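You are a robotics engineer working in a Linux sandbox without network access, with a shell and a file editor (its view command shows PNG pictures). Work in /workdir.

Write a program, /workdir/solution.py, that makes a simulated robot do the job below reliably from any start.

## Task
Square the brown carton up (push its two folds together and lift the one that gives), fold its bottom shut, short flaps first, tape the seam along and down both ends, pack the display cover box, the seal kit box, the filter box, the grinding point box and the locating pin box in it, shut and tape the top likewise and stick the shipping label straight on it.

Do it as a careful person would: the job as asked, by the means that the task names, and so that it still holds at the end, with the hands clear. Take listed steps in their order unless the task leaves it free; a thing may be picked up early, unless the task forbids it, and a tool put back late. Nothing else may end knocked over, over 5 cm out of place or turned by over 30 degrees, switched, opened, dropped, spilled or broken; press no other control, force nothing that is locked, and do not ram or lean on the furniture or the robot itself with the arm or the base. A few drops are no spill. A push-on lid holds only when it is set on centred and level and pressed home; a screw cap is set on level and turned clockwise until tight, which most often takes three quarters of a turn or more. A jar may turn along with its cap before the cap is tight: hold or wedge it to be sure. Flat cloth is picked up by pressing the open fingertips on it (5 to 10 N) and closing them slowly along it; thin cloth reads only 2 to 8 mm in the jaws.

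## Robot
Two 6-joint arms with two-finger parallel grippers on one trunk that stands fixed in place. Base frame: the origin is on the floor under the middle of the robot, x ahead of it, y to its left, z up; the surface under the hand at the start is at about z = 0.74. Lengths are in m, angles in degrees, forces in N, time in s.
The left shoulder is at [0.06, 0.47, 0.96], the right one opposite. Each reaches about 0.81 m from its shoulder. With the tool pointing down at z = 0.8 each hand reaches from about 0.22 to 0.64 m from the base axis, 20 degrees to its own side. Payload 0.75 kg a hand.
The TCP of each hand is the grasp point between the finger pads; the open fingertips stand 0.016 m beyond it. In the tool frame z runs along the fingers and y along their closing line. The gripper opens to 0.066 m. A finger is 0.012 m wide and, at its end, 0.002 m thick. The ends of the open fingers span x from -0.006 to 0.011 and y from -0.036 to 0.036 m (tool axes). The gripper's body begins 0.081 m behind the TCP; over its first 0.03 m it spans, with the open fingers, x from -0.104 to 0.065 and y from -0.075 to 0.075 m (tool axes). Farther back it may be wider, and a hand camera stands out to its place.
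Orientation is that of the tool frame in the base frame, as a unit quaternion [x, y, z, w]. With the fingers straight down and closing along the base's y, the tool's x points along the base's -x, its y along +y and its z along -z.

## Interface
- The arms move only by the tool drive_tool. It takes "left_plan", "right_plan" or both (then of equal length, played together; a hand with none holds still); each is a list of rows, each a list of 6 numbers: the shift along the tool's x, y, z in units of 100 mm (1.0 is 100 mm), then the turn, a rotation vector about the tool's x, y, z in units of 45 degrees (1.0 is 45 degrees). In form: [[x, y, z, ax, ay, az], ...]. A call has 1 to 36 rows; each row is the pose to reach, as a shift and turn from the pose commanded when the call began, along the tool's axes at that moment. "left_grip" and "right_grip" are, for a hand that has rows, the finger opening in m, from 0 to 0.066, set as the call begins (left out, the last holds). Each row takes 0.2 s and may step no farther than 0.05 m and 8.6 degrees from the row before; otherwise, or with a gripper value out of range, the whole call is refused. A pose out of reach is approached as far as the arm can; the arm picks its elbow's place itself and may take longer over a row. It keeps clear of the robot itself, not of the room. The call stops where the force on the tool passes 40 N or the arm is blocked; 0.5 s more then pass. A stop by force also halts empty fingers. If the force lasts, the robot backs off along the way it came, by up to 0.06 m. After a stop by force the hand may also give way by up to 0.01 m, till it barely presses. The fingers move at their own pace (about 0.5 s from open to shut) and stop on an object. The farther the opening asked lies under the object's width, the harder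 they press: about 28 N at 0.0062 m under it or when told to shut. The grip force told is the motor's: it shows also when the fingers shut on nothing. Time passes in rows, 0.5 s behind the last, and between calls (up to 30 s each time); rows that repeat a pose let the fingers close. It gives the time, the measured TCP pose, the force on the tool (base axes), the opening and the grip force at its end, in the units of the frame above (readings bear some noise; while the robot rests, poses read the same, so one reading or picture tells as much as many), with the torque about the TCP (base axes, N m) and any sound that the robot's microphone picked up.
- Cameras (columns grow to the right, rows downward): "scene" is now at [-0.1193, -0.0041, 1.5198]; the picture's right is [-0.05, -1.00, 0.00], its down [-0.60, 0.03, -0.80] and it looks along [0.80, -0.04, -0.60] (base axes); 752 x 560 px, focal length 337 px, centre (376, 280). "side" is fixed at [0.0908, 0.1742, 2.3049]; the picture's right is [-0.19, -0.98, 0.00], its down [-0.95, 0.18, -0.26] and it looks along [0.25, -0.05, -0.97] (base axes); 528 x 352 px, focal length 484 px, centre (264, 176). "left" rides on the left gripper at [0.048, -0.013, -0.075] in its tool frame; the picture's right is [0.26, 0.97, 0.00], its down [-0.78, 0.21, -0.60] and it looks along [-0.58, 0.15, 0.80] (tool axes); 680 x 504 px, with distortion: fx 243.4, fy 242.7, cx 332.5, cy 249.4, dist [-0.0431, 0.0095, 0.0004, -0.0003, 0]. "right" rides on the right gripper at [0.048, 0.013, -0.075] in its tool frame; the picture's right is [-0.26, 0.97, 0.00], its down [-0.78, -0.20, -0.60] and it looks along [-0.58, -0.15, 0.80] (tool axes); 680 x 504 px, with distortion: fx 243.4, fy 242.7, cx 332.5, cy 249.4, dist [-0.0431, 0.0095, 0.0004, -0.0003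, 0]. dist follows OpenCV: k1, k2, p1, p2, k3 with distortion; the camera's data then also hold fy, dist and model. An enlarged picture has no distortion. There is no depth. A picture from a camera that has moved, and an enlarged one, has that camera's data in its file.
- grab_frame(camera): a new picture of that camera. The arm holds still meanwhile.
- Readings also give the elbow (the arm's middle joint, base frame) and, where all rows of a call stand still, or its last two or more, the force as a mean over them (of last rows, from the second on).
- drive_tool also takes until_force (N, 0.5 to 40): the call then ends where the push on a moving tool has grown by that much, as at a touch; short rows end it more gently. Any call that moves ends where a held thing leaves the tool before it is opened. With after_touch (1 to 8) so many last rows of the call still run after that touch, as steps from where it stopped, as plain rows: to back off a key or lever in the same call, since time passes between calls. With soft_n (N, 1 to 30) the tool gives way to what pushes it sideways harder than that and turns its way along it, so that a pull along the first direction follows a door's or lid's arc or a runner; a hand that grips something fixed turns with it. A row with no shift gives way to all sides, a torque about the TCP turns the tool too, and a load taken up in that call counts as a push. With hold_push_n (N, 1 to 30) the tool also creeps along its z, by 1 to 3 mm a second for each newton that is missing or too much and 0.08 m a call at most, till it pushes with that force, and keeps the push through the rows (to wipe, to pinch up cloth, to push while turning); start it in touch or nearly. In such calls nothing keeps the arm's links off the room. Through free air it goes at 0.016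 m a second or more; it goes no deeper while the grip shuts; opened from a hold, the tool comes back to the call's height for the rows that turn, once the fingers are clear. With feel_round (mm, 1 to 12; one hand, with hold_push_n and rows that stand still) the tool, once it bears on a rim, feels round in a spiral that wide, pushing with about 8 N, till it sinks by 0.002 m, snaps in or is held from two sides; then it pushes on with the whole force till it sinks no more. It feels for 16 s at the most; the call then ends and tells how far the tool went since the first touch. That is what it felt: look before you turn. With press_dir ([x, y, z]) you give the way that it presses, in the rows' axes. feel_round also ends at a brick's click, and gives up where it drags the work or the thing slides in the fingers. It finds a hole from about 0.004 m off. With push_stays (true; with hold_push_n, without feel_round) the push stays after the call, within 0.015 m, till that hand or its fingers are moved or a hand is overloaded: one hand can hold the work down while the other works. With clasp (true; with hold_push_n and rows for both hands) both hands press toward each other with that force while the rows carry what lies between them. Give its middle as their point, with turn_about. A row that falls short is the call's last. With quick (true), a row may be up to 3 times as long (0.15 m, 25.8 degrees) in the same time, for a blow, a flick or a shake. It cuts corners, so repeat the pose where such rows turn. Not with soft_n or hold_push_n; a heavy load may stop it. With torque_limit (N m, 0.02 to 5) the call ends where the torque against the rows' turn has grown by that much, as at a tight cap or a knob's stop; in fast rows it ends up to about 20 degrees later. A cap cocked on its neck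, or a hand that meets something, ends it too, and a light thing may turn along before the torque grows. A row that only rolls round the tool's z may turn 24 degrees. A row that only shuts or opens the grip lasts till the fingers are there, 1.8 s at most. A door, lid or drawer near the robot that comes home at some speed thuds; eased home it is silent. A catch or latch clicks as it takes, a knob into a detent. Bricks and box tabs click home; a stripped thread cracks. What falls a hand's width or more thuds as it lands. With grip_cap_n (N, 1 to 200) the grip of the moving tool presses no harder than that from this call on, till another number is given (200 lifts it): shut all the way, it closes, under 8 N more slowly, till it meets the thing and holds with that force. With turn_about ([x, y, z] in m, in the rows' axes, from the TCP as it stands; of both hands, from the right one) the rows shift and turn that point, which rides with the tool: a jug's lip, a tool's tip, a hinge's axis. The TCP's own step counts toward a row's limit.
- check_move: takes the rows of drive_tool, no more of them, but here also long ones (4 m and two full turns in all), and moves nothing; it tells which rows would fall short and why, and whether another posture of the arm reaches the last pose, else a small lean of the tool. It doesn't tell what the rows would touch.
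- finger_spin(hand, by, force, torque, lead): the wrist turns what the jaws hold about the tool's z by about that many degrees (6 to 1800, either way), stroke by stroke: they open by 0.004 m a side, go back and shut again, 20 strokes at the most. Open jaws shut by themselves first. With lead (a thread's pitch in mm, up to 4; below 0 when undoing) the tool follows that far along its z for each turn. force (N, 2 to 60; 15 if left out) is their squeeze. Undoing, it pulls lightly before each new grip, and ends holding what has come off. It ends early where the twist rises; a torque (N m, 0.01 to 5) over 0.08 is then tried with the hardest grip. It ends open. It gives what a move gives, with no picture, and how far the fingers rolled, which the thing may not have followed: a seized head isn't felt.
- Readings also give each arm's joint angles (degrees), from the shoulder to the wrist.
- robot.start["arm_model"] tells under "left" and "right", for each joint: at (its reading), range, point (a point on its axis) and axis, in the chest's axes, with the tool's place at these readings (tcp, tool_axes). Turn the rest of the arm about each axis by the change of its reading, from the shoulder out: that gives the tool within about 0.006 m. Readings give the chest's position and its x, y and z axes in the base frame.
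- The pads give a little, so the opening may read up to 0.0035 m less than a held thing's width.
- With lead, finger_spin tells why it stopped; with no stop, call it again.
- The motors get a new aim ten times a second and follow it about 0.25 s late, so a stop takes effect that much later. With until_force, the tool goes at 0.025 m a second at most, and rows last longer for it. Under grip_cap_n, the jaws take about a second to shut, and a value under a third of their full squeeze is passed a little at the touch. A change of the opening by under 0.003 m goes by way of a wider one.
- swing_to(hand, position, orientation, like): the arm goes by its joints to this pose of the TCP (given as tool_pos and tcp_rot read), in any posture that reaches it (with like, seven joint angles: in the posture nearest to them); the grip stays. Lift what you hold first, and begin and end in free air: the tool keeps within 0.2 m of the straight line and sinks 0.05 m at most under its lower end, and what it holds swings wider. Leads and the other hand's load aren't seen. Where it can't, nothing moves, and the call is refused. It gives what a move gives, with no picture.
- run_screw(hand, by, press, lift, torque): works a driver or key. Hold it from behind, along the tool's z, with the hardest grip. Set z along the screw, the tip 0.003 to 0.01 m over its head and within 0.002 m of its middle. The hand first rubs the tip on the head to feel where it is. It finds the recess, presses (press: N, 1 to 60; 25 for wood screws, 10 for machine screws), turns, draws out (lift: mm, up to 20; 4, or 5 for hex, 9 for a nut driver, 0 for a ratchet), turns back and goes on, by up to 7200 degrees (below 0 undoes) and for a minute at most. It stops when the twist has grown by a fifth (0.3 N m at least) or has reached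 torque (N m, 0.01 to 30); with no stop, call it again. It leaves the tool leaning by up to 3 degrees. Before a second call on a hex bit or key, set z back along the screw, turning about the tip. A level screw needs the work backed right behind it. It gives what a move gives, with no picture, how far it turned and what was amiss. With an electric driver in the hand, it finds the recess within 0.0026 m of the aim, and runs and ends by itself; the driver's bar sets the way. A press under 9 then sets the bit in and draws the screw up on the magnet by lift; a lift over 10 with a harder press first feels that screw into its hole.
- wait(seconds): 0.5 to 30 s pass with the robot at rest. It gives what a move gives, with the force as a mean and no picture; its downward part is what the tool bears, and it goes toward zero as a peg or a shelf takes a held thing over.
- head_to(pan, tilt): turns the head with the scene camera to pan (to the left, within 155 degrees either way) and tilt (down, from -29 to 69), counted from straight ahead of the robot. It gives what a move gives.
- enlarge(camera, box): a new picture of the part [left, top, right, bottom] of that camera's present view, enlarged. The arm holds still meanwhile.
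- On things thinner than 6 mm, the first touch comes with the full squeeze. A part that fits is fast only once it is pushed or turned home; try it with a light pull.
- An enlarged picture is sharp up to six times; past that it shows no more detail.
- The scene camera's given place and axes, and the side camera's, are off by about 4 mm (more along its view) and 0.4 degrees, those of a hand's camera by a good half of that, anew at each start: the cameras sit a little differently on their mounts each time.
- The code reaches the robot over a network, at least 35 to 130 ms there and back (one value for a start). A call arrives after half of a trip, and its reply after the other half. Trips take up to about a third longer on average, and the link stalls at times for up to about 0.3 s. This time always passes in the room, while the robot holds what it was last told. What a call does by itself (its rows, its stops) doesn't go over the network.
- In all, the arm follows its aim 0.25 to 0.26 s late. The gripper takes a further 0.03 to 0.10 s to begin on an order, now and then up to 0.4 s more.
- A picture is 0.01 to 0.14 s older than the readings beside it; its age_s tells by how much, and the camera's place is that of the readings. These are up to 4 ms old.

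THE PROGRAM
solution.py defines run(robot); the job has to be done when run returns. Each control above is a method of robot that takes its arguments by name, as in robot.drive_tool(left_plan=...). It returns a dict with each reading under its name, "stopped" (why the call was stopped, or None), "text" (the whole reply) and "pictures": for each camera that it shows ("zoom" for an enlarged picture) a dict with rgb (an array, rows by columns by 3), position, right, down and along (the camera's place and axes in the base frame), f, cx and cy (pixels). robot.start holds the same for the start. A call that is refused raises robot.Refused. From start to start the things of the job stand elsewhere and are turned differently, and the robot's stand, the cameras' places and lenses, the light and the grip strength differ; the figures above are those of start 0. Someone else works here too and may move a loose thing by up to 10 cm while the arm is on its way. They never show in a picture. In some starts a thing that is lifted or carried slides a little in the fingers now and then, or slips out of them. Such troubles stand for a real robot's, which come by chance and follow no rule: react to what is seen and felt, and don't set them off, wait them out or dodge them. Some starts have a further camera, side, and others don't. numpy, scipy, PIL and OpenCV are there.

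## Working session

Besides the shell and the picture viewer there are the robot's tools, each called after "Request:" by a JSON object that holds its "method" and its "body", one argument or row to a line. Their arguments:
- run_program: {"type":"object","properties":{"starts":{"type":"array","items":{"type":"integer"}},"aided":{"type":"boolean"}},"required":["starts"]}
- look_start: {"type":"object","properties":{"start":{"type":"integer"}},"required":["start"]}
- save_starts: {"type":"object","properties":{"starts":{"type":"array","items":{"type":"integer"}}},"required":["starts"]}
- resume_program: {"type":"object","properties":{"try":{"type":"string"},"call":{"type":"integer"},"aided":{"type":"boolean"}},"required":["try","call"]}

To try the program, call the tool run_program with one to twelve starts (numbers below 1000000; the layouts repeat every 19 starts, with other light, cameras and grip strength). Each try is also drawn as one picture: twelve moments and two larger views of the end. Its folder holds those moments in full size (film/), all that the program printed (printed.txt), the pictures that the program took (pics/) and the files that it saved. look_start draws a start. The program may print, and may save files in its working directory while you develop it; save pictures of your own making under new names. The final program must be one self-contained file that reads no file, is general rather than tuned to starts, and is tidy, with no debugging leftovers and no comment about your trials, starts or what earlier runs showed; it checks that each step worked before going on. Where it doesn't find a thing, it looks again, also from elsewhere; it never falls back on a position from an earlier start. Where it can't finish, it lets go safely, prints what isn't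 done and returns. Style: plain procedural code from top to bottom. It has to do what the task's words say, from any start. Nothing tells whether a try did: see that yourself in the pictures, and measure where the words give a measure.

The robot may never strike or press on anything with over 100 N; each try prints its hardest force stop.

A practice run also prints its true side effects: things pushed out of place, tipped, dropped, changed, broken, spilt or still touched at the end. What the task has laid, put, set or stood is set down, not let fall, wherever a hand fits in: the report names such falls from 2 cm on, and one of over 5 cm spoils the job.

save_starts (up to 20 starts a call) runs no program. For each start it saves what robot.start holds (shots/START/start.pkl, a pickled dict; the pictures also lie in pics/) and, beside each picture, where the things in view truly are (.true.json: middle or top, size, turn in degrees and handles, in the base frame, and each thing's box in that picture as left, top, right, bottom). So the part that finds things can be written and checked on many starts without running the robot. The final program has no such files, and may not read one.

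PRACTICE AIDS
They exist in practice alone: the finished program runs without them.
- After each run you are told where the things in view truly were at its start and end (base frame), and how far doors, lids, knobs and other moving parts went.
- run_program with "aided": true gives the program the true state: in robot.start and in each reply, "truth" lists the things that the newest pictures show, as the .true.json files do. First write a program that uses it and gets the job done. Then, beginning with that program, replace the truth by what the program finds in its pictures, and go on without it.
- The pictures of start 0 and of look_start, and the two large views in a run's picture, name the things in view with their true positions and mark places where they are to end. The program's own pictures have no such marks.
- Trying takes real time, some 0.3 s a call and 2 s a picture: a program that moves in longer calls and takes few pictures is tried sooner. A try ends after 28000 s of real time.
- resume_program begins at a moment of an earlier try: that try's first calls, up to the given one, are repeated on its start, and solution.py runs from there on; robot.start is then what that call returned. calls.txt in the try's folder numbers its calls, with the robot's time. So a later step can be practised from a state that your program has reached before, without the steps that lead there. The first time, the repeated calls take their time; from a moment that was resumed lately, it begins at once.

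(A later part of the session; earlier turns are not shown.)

View /tmp/a.png

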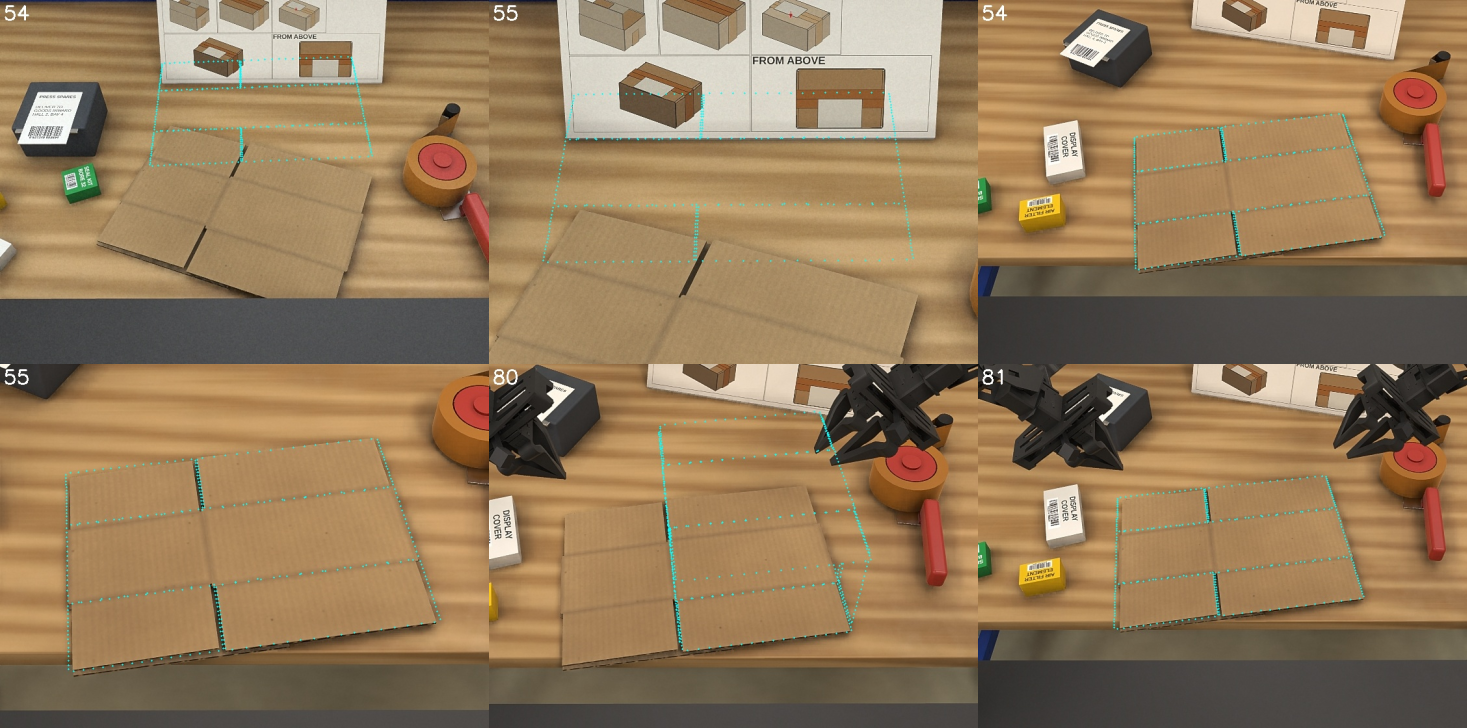

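```bash
cd /workdir && wc -l src/*.py && cat mk.sh && cat src/a_core.py src/b_dims.py
```

```text
  331 src/a_core.py
    6 src/b_dims.py
  445 src/c_see.py
  100 src/c_things.py
   54 src/d_square.py
   88 src/d_turn.py
   97 src/dbg.py
   88 src/e_flaps.py
  107 src/f_tape.py
   87 src/g_pack.py
 1403 total
# mk.sh [run call]
cd /workdir
if [ -n "$1" ]; then grep -m1 "^RESUME=($2," /workdir/runs/$1*/states.txt > /tmp/res.txt || echo NO STATE; else : > /tmp/res.txt; fi
cat src/[a-z]_*.py src/dbg.py /tmp/res.txt dev/e.py > solution.py; python3 -m py_compile solution.py
"""Square a flat carton, tape its bottom, pack five boxes, tape its top and label it."""
import cv2
import numpy as np
from scipy import ndimage, optimize
from scipy.spatial.transform import Rotation

X, Y, Z = np.eye(3)
NO_PUSH = np.zeros(3)
HANDS = ("left", "right")
SIDE = {"left": 1.0, "right": -1.0}
TABLE = 0.74
TIP = np.array([0.005, 0, 0.016])        # the fingertips in the tool frame

state = {}


class Trouble(Exception):
    """A step did not work and the job cannot go on."""


# ---------------------------------------------------------------- geometry

def vec(*values):
    return np.array(values, float)


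def unit(v):
    return np.asarray(v, float) / np.linalg.norm(v)


def sin(degrees):
    return np.sin(np.radians(degrees))


def cos(degrees):
    return np.cos(np.radians(degrees))


def heading(v):
    return np.degrees(np.arctan2(v[1], v[0]))


def level(degrees):
    return vec(cos(degrees), sin(degrees), 0)


def wrap(degrees, period=360):
    return (degrees + period / 2) % period - period / 2


def rot(axis, degrees):
    return Rotation.from_rotvec(unit(axis) * np.radians(degrees)).as_matrix()


def angle_between(a, b):
    return np.degrees(Rotation.from_matrix(a.T @ b).magnitude())


def frame(z, y):
    """Tool axes with the fingers along z, closing as nearly along y as can be."""
    z = unit(z)
    y = unit(y - z * (y @ z))
    return np.column_stack([np.cross(y, z), y, z])


def aim(azimuth, pitch, roll=0.0):
    """Tool axes with the fingers toward an azimuth, pitched below the horizontal."""
    return rot(Z, azimuth) @ rot(Y, pitch) @ rot(X, roll) @ rot(Y, 90)


def pose(position, axes, push=NO_PUSH):
    """A TCP pose, with the force that the hand is to exert there."""
    return np.asarray(position, float), axes, np.asarray(push, float)


def tip_at(point, axes, push=NO_PUSH):
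    return pose(point - axes @ TIP, axes, push)


def tip_of(target):
    return target[0] + target[1] @ TIP


def shifted(start, shift, push=NO_PUSH):
    return pose(start[0] + shift, start[1], push)


def turned(start, centre, turn, shift=0.0):
    return pose(centre + shift + turn @ (start[0] - centre), turn @ start[1], turn @ start[2])


def blend(a, b, k):
    turn = Rotation.from_matrix(a[1].T @ b[1]).as_rotvec()
    return a[0] + k * (b[0] - a[0]), a[1] @ Rotation.from_rotvec(k * turn).as_matrix(), a[2] + k * (b[2] - a[2])


# ---------------------------------------------------------------- the arms

SHOULDER = vec(0.06, -0.47, 0.96)
UPPER_ARM, FOREARM, WRIST_TO_TCP = vec(0.0595, 0, 0.3), 0.3, 0.1997
JOINT_LOW, JOINT_HIGH = vec(-175, -104, 2, -175, -105, -175), vec(175, 70, 178, 175, 126, 175)
STIFFNESS = vec(78, 260, 210, 70, 130, 25)          # N m / rad
SAG, SAG_PER_LEVER = vec(0, -0.3, 0.6, 0, 0, 0), vec(0, -2.65, 0, -2.6, -1.8, 0)
FRICTION, FRICTION_PER_LEVER = vec(0.26, 0, 0.42, 0.19, 0.16, 0.3), vec(0, 1.5, 0, 0, 0, 0)
FLANGE = rot(Y, 90)
REACH = 0.575                                       # shoulder to wrist, elbow still bent


def mirror(hand):
    return np.diag([1.0, -SIDE[hand], 1.0])


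def forward(hand, q):
    """TCP position and axes for six joint angles, and each joint's place and axis."""
    m = mirror(hand)
    place, axes, joints = SHOULDER, np.eye(3), []
    links = (0 * X, UPPER_ARM, FOREARM * X, 0 * X, 0 * X, WRIST_TO_TCP * X)
    for axis, angle, link in zip((Z, Y, Y, X, Y, X), q - vec(0, 0, 90, 0, 0, 0), links):
        joints.append((m @ place, -SIDE[hand] * m @ axes @ axis))
        axes = axes @ rot(axis, angle)
        place = place + axes @ link
    return m @ place, m @ axes @ FLANGE @ m, joints


def wrist_reach(hand, target):
    return np.linalg.norm(target[0] - WRIST_TO_TCP * target[1][:, 2] - mirror(hand) @ SHOULDER)


def within_reach(hand, target):
    """The pose, leaned about its fingertips toward the shoulder as far as the arm needs."""
    tip = tip_of(target)
    axis = np.cross(-target[1][:, 2], mirror(hand) @ SHOULDER - tip)
    for lean in range(60):
        leaned = tip_at(tip, rot(axis, lean) @ target[1], target[2])
        if wrist_reach(hand, leaned) < REACH:
            break
    return leaned


def easy_line(hand, point, line):
    """Of a line's two directions, the one that twists the wrist less."""
    return line if np.cross(Z, point - mirror(hand) @ SHOULDER) @ line > 0 else -line


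def inverse(hand, target, like=None):
    """Joint angles for a pose; of the two wrist postures the one nearer to like."""
    m = mirror(hand)
    axes = m @ target[1] @ m
    wrist = m @ target[0] - WRIST_TO_TCP * axes[:, 2] - SHOULDER
    upper = np.linalg.norm(UPPER_ARM)
    span = np.clip(np.linalg.norm(wrist), 0.05, upper + FOREARM - 1e-4)
    rise = np.arctan2(wrist[2], np.hypot(wrist[0], wrist[1]))
    upper_rise = np.degrees(rise + np.arccos((upper ** 2 + span ** 2 - FOREARM ** 2) / (2 * upper * span)))
    fore_rise = np.degrees(rise - np.arccos((FOREARM ** 2 + span ** 2 - upper ** 2) / (2 * FOREARM * span)))
    shoulder = np.degrees(np.arctan2(UPPER_ARM[2], UPPER_ARM[0])) - upper_rise
    w = (rot(Z, heading(wrist)) @ rot(Y, -fore_rise)).T @ axes @ FLANGE.T
    roll, bend, twist = np.degrees([np.arctan2(w[1, 0], -w[2, 0]), np.arccos(np.clip(w[0, 0], -1, 1)),
                                    np.arctan2(w[0, 1], w[0, 2])])
    if like is not None and abs(wrap(roll - like[3])) > 90:
        roll, bend, twist = wrap(roll + 180), -bend, wrap(twist + 180)
    return vec(heading(wrist), shoulder, 90 - fore_rise - shoulder, roll, bend, twist)


def torques(joints, point, force):
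    return np.array([np.cross(point - place, force) @ axis for place, axis in joints])


def read_pose(hand):
    readings = state["readings"]
    return pose(readings[hand + "_tool_pos"], Rotation.from_quat(readings[hand + "_tcp_rot"]).as_matrix())


def joint_angles(hand):
    """The readings with the joints' zero errors taken out."""
    like = np.delete(state["readings"][hand + "_joint angles"], 2)
    return inverse(hand, read_pose(hand), like) + state[hand]["zero error"]


def measured(hand):
    return pose(*forward(hand, joint_angles(hand))[:2])


def fingertip(hand):
    return tip_of(measured(hand))


def wanted(hand):
    return state[hand]["want"]


def opening(hand):
    return state["readings"][hand + "_grip_width"]


def felt(hand):
    return np.array(state["readings"][hand + "_force"])


def call(name, **arguments):
    reply = getattr(state["robot"], name)(**arguments)
    state["readings"].update({key: value for key, value in reply.items() if key != "pictures"})
    return reply


def wait(seconds):
    call("wait", seconds=seconds)


def forget_command(hand):
    """Take the pose that the hand is in as the commanded one."""
    state[hand].update(want=measured(hand), command=read_pose(hand), goal=joint_angles(hand), way=np.zeros(6), trim=np.zeros(6))


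def begin(robot):
    state.update(robot=robot, readings={key: value for key, value in robot.start.items() if key != "pictures"})
    state["camera error"] = np.zeros(6)
    for hand in HANDS:
        state[hand] = {"load": None, "contact": TIP, "zero error": np.zeros(6)}
        forget_command(hand)


def command_for(hand, arm, target):
    """The pose to command so that the soft joints come to rest at target; updates arm."""
    q = inverse(hand, target, arm["goal"])
    position, axes, joints = forward(hand, q)
    lever = torques(joints, position, Z)
    goal = q + np.degrees(torques(joints, position + axes @ arm["contact"], target[2]) / STIFFNESS)
    arm["way"] = np.clip(arm["way"] + wrap(goal - arm["goal"]) / 0.15, -1, 1)
    arm["trim"] = arm["trim"] * np.exp(-np.linalg.norm(target[0] - arm["want"][0]) / 0.25)
    q = goal + arm["trim"] - SAG - SAG_PER_LEVER * lever + arm["way"] * (FRICTION + FRICTION_PER_LEVER * abs(lever))
    if arm["load"]:
        weight, centre = arm["load"]
        q = q + np.degrees(torques(joints, position + axes @ centre, weight * Z) / STIFFNESS)
    arm.update(want=target, goal=goal, command=pose(*forward(hand, q - arm["zero error"])[:2]))


def subdivide(paths, step, turn):
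    """Cut paths of equal length into rows that are played together."""
    rows = []
    for i in range(1, len(next(iter(paths.values())))):
        parts = max(max(np.linalg.norm(path[i][0] - path[i - 1][0]) / step,
                        angle_between(path[i][1], path[i - 1][1]) / turn,
                        np.linalg.norm(path[i][2] - path[i - 1][2]) / 6, 1) for path in paths.values())
        for k in np.linspace(0, 1, int(np.ceil(parts - 1e-6)) + 1)[1:]:
            rows.append({hand: blend(path[i - 1], path[i], k) for hand, path in paths.items()})
    return rows


def move(left=None, right=None, step=0.035, turn=7.0, **options):
    """Lead one or both hands through a pose or a list of poses. Returns why it stopped, or None."""
    paths = {hand: [wanted(hand)] + (path if isinstance(path, list) else [path])
             for hand, path in zip(HANDS, (left, right)) if path is not None}
    length = max(map(len, paths.values()))
    paths = {hand: path + path[-1:] * (length - len(path)) for hand, path in paths.items()}
    arms, rows = {hand: state[hand] for hand in paths}, []
    for targets in subdivide(paths, step, turn):
        before, arms = arms, {hand: dict(arm) for hand, arm in arms.items()}
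        for hand in arms:
            command_for(hand, arms[hand], targets[hand])
        commands = subdivide({hand: [before[hand]["command"], arms[hand]["command"]] for hand in arms}, 0.049, 8.5)
        rows += [{hand: dict(arms[hand], command=command[hand]) for hand in arms} for command in commands]
    while rows:
        batch, rows = rows[:36], rows[36:]
        plans = {}
        for hand in paths:
            position, axes, _ = state[hand]["command"]
            plans[hand + "_plan"] = [
                np.r_[axes.T @ (row[hand]["command"][0] - position) / 0.1,
                      Rotation.from_matrix(axes.T @ row[hand]["command"][1]).as_rotvec(degrees=True) / 45].tolist()
                for row in batch]
        reply = call("drive_tool", **plans, **options)
        if reply["stopped"] or "out of reach" in reply["text"]:
            for hand in paths:
                forget_command(hand)
                if not reply["stopped"]:
                    command_for(hand, state[hand], measured(hand))
            return reply["stopped"] or "out of reach"
        state.update(batch[-1])
    return None


def move_both(poses, **options):
    """Like move, for a list of {hand: pose}."""
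    return move(**{hand: [each[hand] for each in poses] for hand in poses[0]}, **options)


def settle(*hands, tolerance=0.002):
    """Take out what is left between the wanted and the measured pose of free hands."""
    off = [hand for hand in hands if np.linalg.norm(measured(hand)[0] - wanted(hand)[0]) > tolerance]
    for hand in off:
        arm = state[hand]
        error = wrap(arm["goal"] - inverse(hand, measured(hand), arm["goal"]))
        arm.update(trim=arm["trim"] + error, way=np.clip(arm["way"] + error / 0.15, -1, 1))
    if off:
        move(**{hand: wanted(hand) for hand in off})


def shift(hand, by, **options):
    return move(**{hand: shifted(wanted(hand), by)}, **options)


def grip(hand, width, **options):
    return move(**{hand: wanted(hand), hand + "_grip": width}, **options)


def swing(hand, target, detour=True):
    """Go to a pose by the joints; this also makes the commanded pose known exactly."""
    q = inverse(hand, target)
    arm = dict(state[hand], goal=q, way=np.sign(q - joint_angles(hand)), trim=np.zeros(6))
    command_for(hand, arm, target)
    try:
        stopped = call("swing_to", hand=hand, position=arm["command"][0].tolist(), like=np.insert(q, 2, 0).tolist(),
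                       orientation=Rotation.from_matrix(arm["command"][1]).as_quat().tolist())["stopped"]
    except state["robot"].Refused:
        if not detour:
            raise Trouble(f"the {hand} arm finds no way")
        swing(hand, parking(hand), False)
        return swing(hand, target, False)
    state[hand] = arm
    if stopped:
        forget_command(hand)
    return stopped


def parking(hand):
    return pose(vec(0.36, 0.56 * SIDE[hand], 1.02), frame(-Z, Y))


def park(*hands):
    for hand in hands or HANDS:
        swing(hand, parking(hand))


# ---------------------------------------------------------------- the carton

LENGTH, WIDTH, HEIGHT = 0.227, 0.1575, 0.103        # outside, squared up
LONG_FLAP, SHORT_FLAP, CARD = 0.076, 0.066, 0.0035
```

```bash
cd /workdir && cat src/c_see.py
```

```text
# ---------------------------------------------------------------- seeing
# A shape is a function from rows of parameters to edges (row, edge, end, xyz) and panels (row, panel, corner, xyz).

def project(picture, points):
    rays = np.asarray(points) - picture["position"]
    sideways = np.stack([rays @ picture["right"], rays @ picture["down"]], axis=-1)
    return vec(picture["cx"], picture["cy"]) + picture["f"] * sideways / np.maximum(rays @ picture["along"], 0.01)[..., None]


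def on_plane(picture, pixels, height):
    """The points at that height which the pixels show."""
    sideways = (np.asarray(pixels, float) + 0.5 - vec(picture["cx"], picture["cy"])) / picture["f"]
    rays = picture["along"] + sideways @ np.array([picture["right"], picture["down"]])
    return picture["position"] + rays * ((height - picture["position"][2]) / rays[..., 2:])


def displaced(picture, shift, turn):
    axes = turn @ np.column_stack([picture["right"], picture["down"], picture["along"]])
    return dict(picture, position=picture["position"] + shift, right=axes[:, 0], down=axes[:, 1], along=axes[:, 2])


def remounted(picture, error):
    """The picture with its camera shifted and turned by error, which is in the camera's axes."""
    axes = np.column_stack([picture["right"], picture["down"], picture["along"]])
    return displaced(picture, axes @ error[:3], Rotation.from_rotvec(axes @ error[3:], degrees=True).as_matrix())


def overview():
    picture = remounted(call("grab_frame", camera="scene")["pictures"]["scene"], state["camera error"])
    state["view"] = dict(picture, rgb=None, size=vec(*picture["rgb"].shape[1::-1]))
    return picture


def enlarged(camera, box):
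    return call("enlarge", camera=camera, box=np.round(box).astype(int).tolist())["pictures"]["zoom"]


def look_at(point, radius):
    """An enlarged scene picture of that much room round a point."""
    view, size = state["view"], state["view"]["size"]
    half = min(view["f"] * radius / ((point - view["position"]) @ view["along"]), size[1] / 2) * size / size[1]
    middle = np.clip(project(view, point), half, size - half)
    return remounted(enlarged("scene", np.r_[middle - half, middle + half]), state["camera error"])


def hand_view(hand):
    """The middle of a hand camera's view, free of distortion."""
    height, width = state["robot"].start["pictures"][hand]["rgb"].shape[:2]
    picture = enlarged(hand, vec(0.15, 0, 0.85, 0.7) * (width, height, width, height))
    read, true = read_pose(hand), measured(hand)
    turn = true[1] @ read[1].T
    return displaced(picture, true[0] + turn @ (picture["position"] - read[0]) - picture["position"], turn)


def colours(picture):
    """Hue in degrees from -60 to 300, saturation and brightness."""
    hue, saturation, value = cv2.split(cv2.cvtColor(cv2.GaussianBlur(np.float32(picture["rgb"] / 255), (0, 0), 1), cv2.COLOR_RGB2HSV))
    return (hue + 60) % 360 - 60, saturation, value


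def arm_pixels(picture):
    _, saturation, value = colours(picture)
    grey = (saturation * value < 0.07) & (value < 0.6)
    return ndimage.binary_dilation(ndimage.binary_opening(grey, iterations=4), iterations=6)


def painted(picture, paint):
    hue, saturation, value = colours(picture)
    if paint == "white":
        return (saturation < 0.2) & (value > 0.5)
    low, high, least = {"red": (-20, 14, 0.4), "wood": (22, 42, 0.25), "tape": (22, 40, 0.68), "yellow": (40, 65, 0.6),
                        "green": (110, 165, 0.3), "blue": (205, 240, 0.4)}[paint]
    return (hue > low) & (hue < high) & (saturation > least) & (value > 0.12)


def blobs(mask, least):
    """The pixels (column, row) of each patch of a mask, largest first; thin gaps are bridged."""
    labels, count = ndimage.label(ndimage.binary_dilation(mask))
    found = [np.argwhere((labels[window] == i + 1) & mask[window])[:, ::-1] + (window[1].start, window[0].start)
             for i, window in enumerate(ndimage.find_objects(labels))]
    return sorted((pixels for pixels in found if len(pixels) >= least), key=len, reverse=True)


def edge_field(picture, ignore=None, faint=0.05):
    """Per pixel, a complex number: how clear an edge is, at twice the angle of its normal."""
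    light = cv2.GaussianBlur(np.log(np.float32(picture["rgb"]) + 20), (0, 0), 1.3)
    light = light + 1.5 * (light - light.mean(axis=2, keepdims=True))
    slope = cv2.Sobel(light, -1, 1, 0, scale=1 / 8) + 1j * cv2.Sobel(light, -1, 0, 1, scale=1 / 8)
    field = (slope ** 2).mean(axis=2)
    strength = np.sqrt(abs(field)) + 1e-6
    field = field / (strength * (strength + faint))
    return field if ignore is None else field * ~ignore


def spread_along(ends, count=10):
    share = ((np.arange(count) + 0.5) / count)[:, None]
    return ends[..., :1, :] * (1 - share) + ends[..., 1:, :] * share


def in_sight(eye, points, panels):
    """Which points no panel hides; the panels are parallelograms."""
    corner, u, v = panels[:, 0], panels[:, 1] - panels[:, 0], panels[:, 3] - panels[:, 0]
    to_panel = np.linalg.inv(np.stack([u, v, np.cross(u, v)], axis=-1))
    start = np.einsum("pij,pj->pi", to_panel, eye - corner)
    way = np.einsum("pij,...j->...pi", to_panel, points - eye)
    share = -start[:, 2] / (way[..., 2] + 1e-12)
    hit = start[:, :2] + share[..., None] * way[..., :2]
    return ~((share > 0) & (share < 0.993) & (abs(hit - 0.5) < 0.499).all(axis=-1)).any(axis=-1)


def edge_support(picture, field, edges):
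    """How well the picture shows each piece of each edge, and the pieces' lengths in pixels."""
    ends = project(picture, edges)
    way = (ends[..., 1, :] - ends[..., 0, :]) @ np.array([1, 1j])
    pixels = np.float32(spread_along(ends) - 0.5)
    found = cv2.remap(field, pixels.reshape(len(ends), -1, 2), None, cv2.INTER_LINEAR).reshape(pixels.shape)
    twice = -(way / (abs(way) + 1e-9)) ** 2
    return found[..., 0] * twice.real[..., None] + found[..., 1] * twice.imag[..., None], abs(way)[..., None]


def fit(picture, field, shape, guess, spread, blurs=(7, 3.5, 1.8), rows=240, rounds=22):
    """The parameters, within spread of the guess, at which a shape's edges match the picture; and how well."""
    guess, spread, random = np.asarray(guess, float), np.asarray(spread, float), np.random.default_rng(0)
    crowd, best = random.uniform(-1, 1, (rows, len(guess))), np.zeros(len(guess))
    for blur in blurs:
        blurred = cv2.GaussianBlur(np.float32(np.dstack([field.real, field.imag])), (0, 0), blur)
        edges, panels = shape((guess + best * spread)[None])
        weights = edge_support(picture, blurred, edges)[1] * in_sight(picture["position"], spread_along(edges[0]), panels[0])

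        def merit(rows):
            support = edge_support(picture, blurred, shape(guess + rows * spread)[0])[0]
            return (support * weights).sum(axis=(1, 2)) / weights.sum() - 0.004 * (rows ** 2).sum(axis=1)

        crowd = np.clip(crowd + random.normal(0, 0.01 * blur, crowd.shape), -1, 1)
        merits = merit(crowd)
        for _ in range(rounds):
            leader = crowd[random.choice(np.argsort(-merits)[:rows // 8], rows)]
            pull, mix = random.uniform(0.3, 1, (2, rows, 1))
            trial = crowd + pull * (leader - crowd) + 0.6 * mix * (random.permutation(crowd) - random.permutation(crowd))
            trial = np.clip(np.where(random.random(crowd.shape) < 0.85, trial, crowd), -1, 1)
            tried = merit(trial)
            crowd[tried > merits], merits = trial[tried > merits], np.maximum(tried, merits)
        best = crowd[merits.argmax()].copy()
    return guess + best * spread, merits.max()


def panel(middle, u, v):
    return np.stack([middle - u - v, middle + u - v, middle + u + v, middle - u + v], axis=-2)


def outlined(panels):
    panels = np.stack(panels, axis=1)
    return np.stack([panels, np.roll(panels, 1, axis=2)], axis=3).reshape(len(panels), -1, 2, 3), panels


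def levels(degrees):
    return cos(degrees) * X + sin(degrees) * Y


# ---------------------------------------------------------------- getting ready

HEAD_POSES = ((0, 48), (18, 42), (-18, 54))
# Where each hand shows its shut fingertips to the scene camera: x, distance from the middle, z, azimuth, pitch.
SHOWINGS = ((0.32, 0.41, 0.9, 0, 90), (0.28, 0.38, 0.92, 60, 20), (0.26, 0.35, 0.98, 60, 40), (0.28, 0.12, 1.04, 120, 50),
            (0.37, 0.14, 0.92, 140, 50), (0.46, 0.12, 0.9, 90, 90), (0.46, 0.12, 0.9, 90, 50), (0.43, 0.13, 0.91, 30, 20),
            (0.31, 0.33, 0.94, 0, 15))
ZERO_ERROR_SIZE, CAMERA_ERROR_SIZE = vec(1.5, 0.4, 0.3, 3.5, 1, 0), vec(0.003, 0.003, 0.006, 0.3, 0.3, 0.3)


def turn_head(pan, tilt):
    call("head_to", pan=pan, tilt=tilt)
    return overview()


def search(name, find):
    """What find returns, looking again from other head poses while that is None."""
    found = find()
    if found is None:
        for head in HEAD_POSES[1:]:
            turn_head(*head)
            found = find()
            if found is not None:
                break
        turn_head(*HEAD_POSES[0])
    if found is None:
        raise Trouble(f"the {name} is not to be seen")
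    return found


def tip_pixel(picture, hand):
    """Where the picture shows the dark wedge of the shut fingers end, or None."""
    tip, (_, saturation, value), reach = fingertip(hand), colours(picture), 70
    dark = (value < 0.55 * np.percentile(value, 80)) & (saturation * value < 0.12)
    wedge = np.array([(x * thick, y * wide, -back) for back, thick, wide in ((0, 0.002, 0.001), (0.02, 0.007, 0.008))
                      for x in (-1, 1) for y in (-1, 1)])
    corners = project(picture, tip + wedge @ measured(hand)[1].T) - project(picture, tip)
    behind, offsets = unit(corners[4:].mean(axis=0)), np.dstack(np.mgrid[-reach:reach + 1, -reach:reach + 1][::-1])
    near = offsets @ behind < (corners[4:] @ behind).min()
    inside = near & (cv2.fillConvexPoly(np.zeros(near.shape), cv2.convexHull(np.int32(np.round(corners + reach))), 1) > 0)
    halo = near & ndimage.binary_dilation(inside, iterations=9) & ~inside
    match = cv2.filter2D(np.float32(dark), -1, np.float32(inside / inside.sum() - halo / halo.sum()), borderType=cv2.BORDER_CONSTANT)
    _, best, _, pixel = cv2.minMaxLoc(match)
    if best < 0.65:
        return None
    pixels = np.argwhere(dark)[:, ::-1]
    pixels = pixels[np.linalg.norm(pixels - pixel, axis=1) < 18]
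    return pixels[pixels @ behind < (pixels @ behind).min() + 4].mean(axis=0) + 0.5


def show_tip(hand, x, aside, z, azimuth, pitch):
    tip, ahead = vec(x, SIDE[hand] * aside, z), aim(-SIDE[hand] * azimuth, pitch)[:, 2]
    line = np.cross(ahead, tip - state["view"]["position"])
    swing(hand, min((tip_at(tip, frame(ahead, side * line)) for side in (-1, 1)), key=lambda each: abs(inverse(hand, each)[5])))


def calibrate():
    """Find the joints' zero errors and the scene camera's mounting error from where the fingertips are seen."""
    sights = []
    move(left=wanted("left"), right=wanted("right"), left_grip=0, right_grip=0)
    for showing in SHOWINGS:
        for hand in HANDS:
            show_tip(hand, *showing)
        wait(0.5)
        for hand in HANDS:
            picture = look_at(fingertip(hand), 0.08)
            pixel = tip_pixel(picture, hand)
            if pixel is not None:
                sights.append((hand, joint_angles(hand), picture, pixel))

    def errors(row):
        return dict(zip(HANDS, row[:12].reshape(2, 6) * ZERO_ERROR_SIZE)), row[12:] * CAMERA_ERROR_SIZE

    def misses(row):
        zeros, camera = errors(row)
        for hand, q, picture, pixel in sights:
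            tip = tip_of(forward(hand, q + zeros[hand]))
            yield (project(remounted(picture, camera), tip) - pixel) * np.linalg.norm(tip - picture["position"]) / picture["f"]

    def residuals(row, scale):
        return np.r_[np.ravel([miss / 0.0012 / np.sqrt(1 + np.linalg.norm(miss) / scale) for miss in misses(row)]), row]

    row = optimize.least_squares(residuals, np.zeros(18), args=(0.003,), max_nfev=12).x
    sights = [sight for sight, miss in zip(sights, misses(row)) if np.linalg.norm(miss) < 0.006]
    if min(sum(sight[0] == hand for sight in sights) for hand in HANDS) < 4:
        raise Trouble("the fingertips are not to be seen")
    row = optimize.least_squares(residuals, row, args=(0.02,), max_nfev=8).x
    zeros, state["camera error"] = errors(row)
    note('calib', len(sights), zeros, state["camera error"], np.round(1000 * np.linalg.norm(list(misses(row)), axis=1), 1))
    for hand in HANDS:
        state[hand]["zero error"] = zeros[hand]


def get_ready():
    park()
    turn_head(*HEAD_POSES[0])
    calibrate()
    park()
    find_table(overview())


def find_table(picture):
    """The corners of the wooden top, as far as the picture shows it."""
    points = on_plane(picture, blobs(ndimage.binary_opening(painted(picture, "wood"), iterations=3), 1)[0], TABLE)
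    state["table"] = cv2.boxPoints(cv2.minAreaRect(np.float32(points[points[:, 0] < 0.6, :2])))


def table_edge(y):
    """The x of the table's near edge."""
    near = state["table"][np.argsort(state["table"][:, 0])[:2]]
    return np.polyval(np.polyfit(near[:, 1], near[:, 0], 1), y)


def on_table(point):
    return table_edge(point[1]) - 0.03 < point[0] < 0.9 and state["table"][:, 1].min() < point[1] < state["table"][:, 1].max()


# ---------------------------------------------------------------- finding boxes and the label

COMPASS = levels(np.arange(0, 360, 15)[:, None])[:, :2]
CORNERS = np.array([(x, y, z) for x in (-0.5, 0.5) for y in (-0.5, 0.5) for z in (0, 1)])


def fit_block(picture, pixels, size, floor):
    """Place and heading at which a block of that size fills a patch of pixels, and the misfit in m."""
    extent = ((pixels + 0.5) @ COMPASS.T).max(axis=0) + 0.3
    start = on_plane(picture, (pixels.min(axis=0) + pixels.max(axis=0)) / 2, floor + size[2] / 2)
    scale = np.linalg.norm(start - picture["position"]) / picture["f"]

    def misfit(row):
        corners = vec(row[0], row[1], floor) + CORNERS * size @ rot(Z, 1000 * row[2]).T
        return ((project(picture, corners) @ COMPASS.T).max(axis=0) - extent) * scale

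    fits = [optimize.least_squares(misfit, (start[0], start[1], yaw / 1000), loss="soft_l1", f_scale=0.001, max_nfev=25)
            for yaw in (0, 45, 90, 135)]
    best = min(fits, key=lambda result: result.cost)
    return vec(best.x[0], best.x[1], 0), level(1000 * best.x[2]), abs(best.fun).mean()


def blocks_in(picture, paint, sizes, floor=TABLE):
    """The patches of that paint which may be a block of one of the sizes: misfit, place, heading and size."""
    found = []
    for pixels in blobs(ndimage.binary_opening(painted(picture, paint)), 30)[:25]:
        points = on_plane(picture, pixels, floor + sizes[0][2] / 2)
        span = np.linalg.norm(np.ptp(points, axis=0)) / np.linalg.norm(sizes[0])
        if 0.6 < span < 2 and on_table(points.mean(axis=0)):
            fits = [(*fit_block(picture, pixels, size, floor), size) for size in sizes]
            place, along, misfit, size = min(fits, key=lambda each: each[2] * (1 if each[3] is sizes[0] else 1.6))
            found.append((misfit, place, along, size))
    return sorted(found, key=lambda each: each[0])


# ---------------------------------------------------------------- finding the carton

def carton_panels(middle, along, across, up, upper_flaps, lower_flaps=True):
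    """Walls and flaps; upper_flaps holds the angles of the far, near, left and right one."""
    long, short, panels = (LENGTH - CARD) / 2, (WIDTH - CARD) / 2, []
    sides = ((along, long, across, short, SHORT_FLAP), (-along, long, across, short, SHORT_FLAP),
             (across, short, along, long, LONG_FLAP), (-across, short, along, long, LONG_FLAP))
    for (out, away, side, half, flap), angle in zip(sides, upper_flaps):
        wall, way = middle + away * out, cos(angle) * up - sin(angle) * out
        panels += [panel(wall, half * side, HEIGHT / 2 * up),
                   panel(wall + (HEIGHT / 2 + flap - LONG_FLAP) * up + LONG_FLAP / 2 * way, (half - 0.002) * side, LONG_FLAP / 2 * way)]
        if lower_flaps:
            panels.append(panel(wall - (HEIGHT + flap) / 2 * up, (half - 0.002) * side, flap / 2 * up))
    return panels


def flat_carton(rows):
    """Parameters as for lying_carton: the upper layer's outline, slots and creases."""
    x, y, yaw = rows.T[..., None]
    along = levels(yaw)
    middle, deep = x * X + y * Y + (TABLE + 0.008) * Z, np.cross(Z, along)
    spans = ((-0.036, 0.076), (0.152, 0.11))
    return outlined([panel(middle + ahead * along + away * deep, half * along, length * deep)
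                     for ahead, half in spans for away, length in ((-0.089, 0.038), (0.089, 0.038))]
                    + [panel(middle + 0.075 * along, 0.187 * along, 0.05 * deep)])


def lying_carton(rows):
    """Parameters: the middle of the wall that it lies on, that wall's heading, and how far it is erected."""
    x, y, yaw, erected = rows.T[..., None]
    along = levels(yaw)
    across = cos(erected) * along + sin(erected) * Z
    middle = x * X + y * Y + (TABLE + CARD / 2) * Z + (WIDTH - CARD) / 2 * across
    return outlined(carton_panels(middle, along, across, np.cross(along, Z), (0, 0, 0, 0)))


def standing_carton(on_flaps):
    """Parameters: the middle, the heading, how far it is out of square, and the upper flaps' angles."""
    def shape(rows):
        x, y, yaw, skew, *flaps = rows.T[..., None]
        middle = x * X + y * Y + (TABLE + HEIGHT / 2 + on_flaps * LONG_FLAP) * Z
        return outlined(carton_panels(middle, levels(yaw), levels(yaw + 90 + skew), Z + 0 * x, flaps, on_flaps))
    return shape


def match(shape, point, radius, guess, spread, least, carton=True):
    """Look at a point and fit a shape there; None if it does not match."""
    picture = look_at(point, radius)
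    ignore = arm_pixels(picture) | (carton & ndimage.binary_dilation(painted(picture, "white"), iterations=6))
    found, merit = fit(picture, edge_field(picture, ignore), shape, guess, spread)
    note('match', found, round(merit, 3)); sketch(picture, shape, found)
    return found if merit > least else None


def find_flat_carton():
    rough = match(flat_carton, vec(0.42, 0.05, TABLE), 0.3, (0.42, 0.11, -90), (0.16, 0.13, 30), 0.1)
    if rough is None:
        return None
    middle = vec(*rough[:2], TABLE) + WIDTH / 2 * level(rough[2])
    return match(flat_carton, middle, 0.2, rough, (0.02, 0.02, 5), 0.22)


def find_lying_carton(middle, along):
    """The middle and heading of the wall that it lies on, and how far it is erected."""
    found = match(lying_carton, middle + (TABLE + 0.06) * Z, 0.24, (*middle[:2], heading(along), 70), (0.07, 0.11, 18, 66), 0.17)
    if found is None:
        found = np.r_[search("carton", find_flat_carton), 2]
    return vec(*found[:2], 0), level(found[2]), found[3]


def find_carton(flaps, centre=None, along=None, leeway=25):
    """Look at the standing carton and note its middle and heading. Returns the angles of the upper flaps."""
    centre, along = state["carton"] if centre is None else (centre, along)
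    shape, point = standing_carton(state["bottom up"]), centre + (top_height() - 0.03) * Z

    def find():
        for radius, place, turn, least in ((0.19, 0.03, 12, 0.22), (0.28, 0.12, 35, 0.2)):
            found = match(shape, point, radius, (*centre[:2], heading(along), 0, *flaps), (place, place, turn, 10, *[leeway] * 4), least)
            if found is not None:
                return found
        return None

    found = search("carton", find)
    state["carton"] = vec(*found[:2], 0), level(found[2] + found[3] / 3)
    return found[4:]


def top_height():
    return TABLE + HEIGHT + state["bottom up"] * LONG_FLAP


# ---------------------------------------------------------------- finding the tape gun
# Gun axes: u from the handle to the roller, v toward the roll's side, w along the roller.

ROLL, ROLL_RADIUS, CORE_RADIUS, TAPE_WIDTH = vec(0.127, 0.022, 0), 0.054, 0.0375, 0.048
ROLLER, ROLLER_RADIUS = vec(0.232, -0.037, 0), 0.012
GUN_HEIGHT = TABLE + 0.029              # of its middle plane as it lies


def gun_outline(eye):
    """Edges and hiding panels of the gun in its own frame, as seen from eye."""
    edges, panels, face = [], [], TAPE_WIDTH / 2 * Z

    def arc(centre, radius, middle, sweep, count):
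        points = centre + radius * levels(middle + np.linspace(-sweep, sweep, count + 1)[:, None])
        edges.extend(zip(points[:-1], points[1:]))
        return points

    for centre, radius, end, count in ((ROLL, ROLL_RADIUS, face, 12), (ROLLER, ROLLER_RADIUS, 1.1 * face, 5)):
        facing = heading(eye - centre)
        rim = arc(centre - face, radius, facing, 87, count)
        arc(centre + end, radius, facing, *((180, 2 * count) if eye[2] > end[2] else (87, count)))
        edges += [(point, point + 2 * face) for point in rim[[0, -1]]]
        panels.append(panel(centre, 0.95 * radius * level(facing + 90), face))
        panels += [panel(centre + face, 0.93 * radius * level(turn), 0.25 * radius * level(turn + 90)) for turn in range(0, 180, 30)]
    arc(ROLL + face, CORE_RADIUS, 0, 180, 24)
    edges += [(vec(-0.06, v, w), vec(0.05, v, w)) for v in (-0.012, 0.012) for w in (-0.0165, 0.0165) if (v * eye[1] > 0) != (w * eye[2] > 0)]
    leaves, meets = ROLL + ROLL_RADIUS * level(27), ROLLER - ROLLER_RADIUS * level(27)
    edges += [(leaves + side * face, meets + side * face) for side in (-1, 1)]
    panels.append(panel((leaves + meets) / 2, (meets - leaves) / 2, 0.95 * face))
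    return np.array(edges), np.array(panels)


def gun_at(picture, origin, axes, pivot):
    """Parameters: a shift, and a turn about pivot (a point of the gun) in degrees."""
    edges, panels = gun_outline(axes.T @ (picture["position"] - origin))

    def shape(rows):
        turns = Rotation.from_rotvec(rows[:, 3:], degrees=True).as_matrix() @ axes
        places = (origin + axes @ pivot + rows[:, :3])[:, None, None]
        return [places + (points - pivot) @ turns.transpose(0, 2, 1)[:, None] for points in (edges, panels)]
    return shape
```

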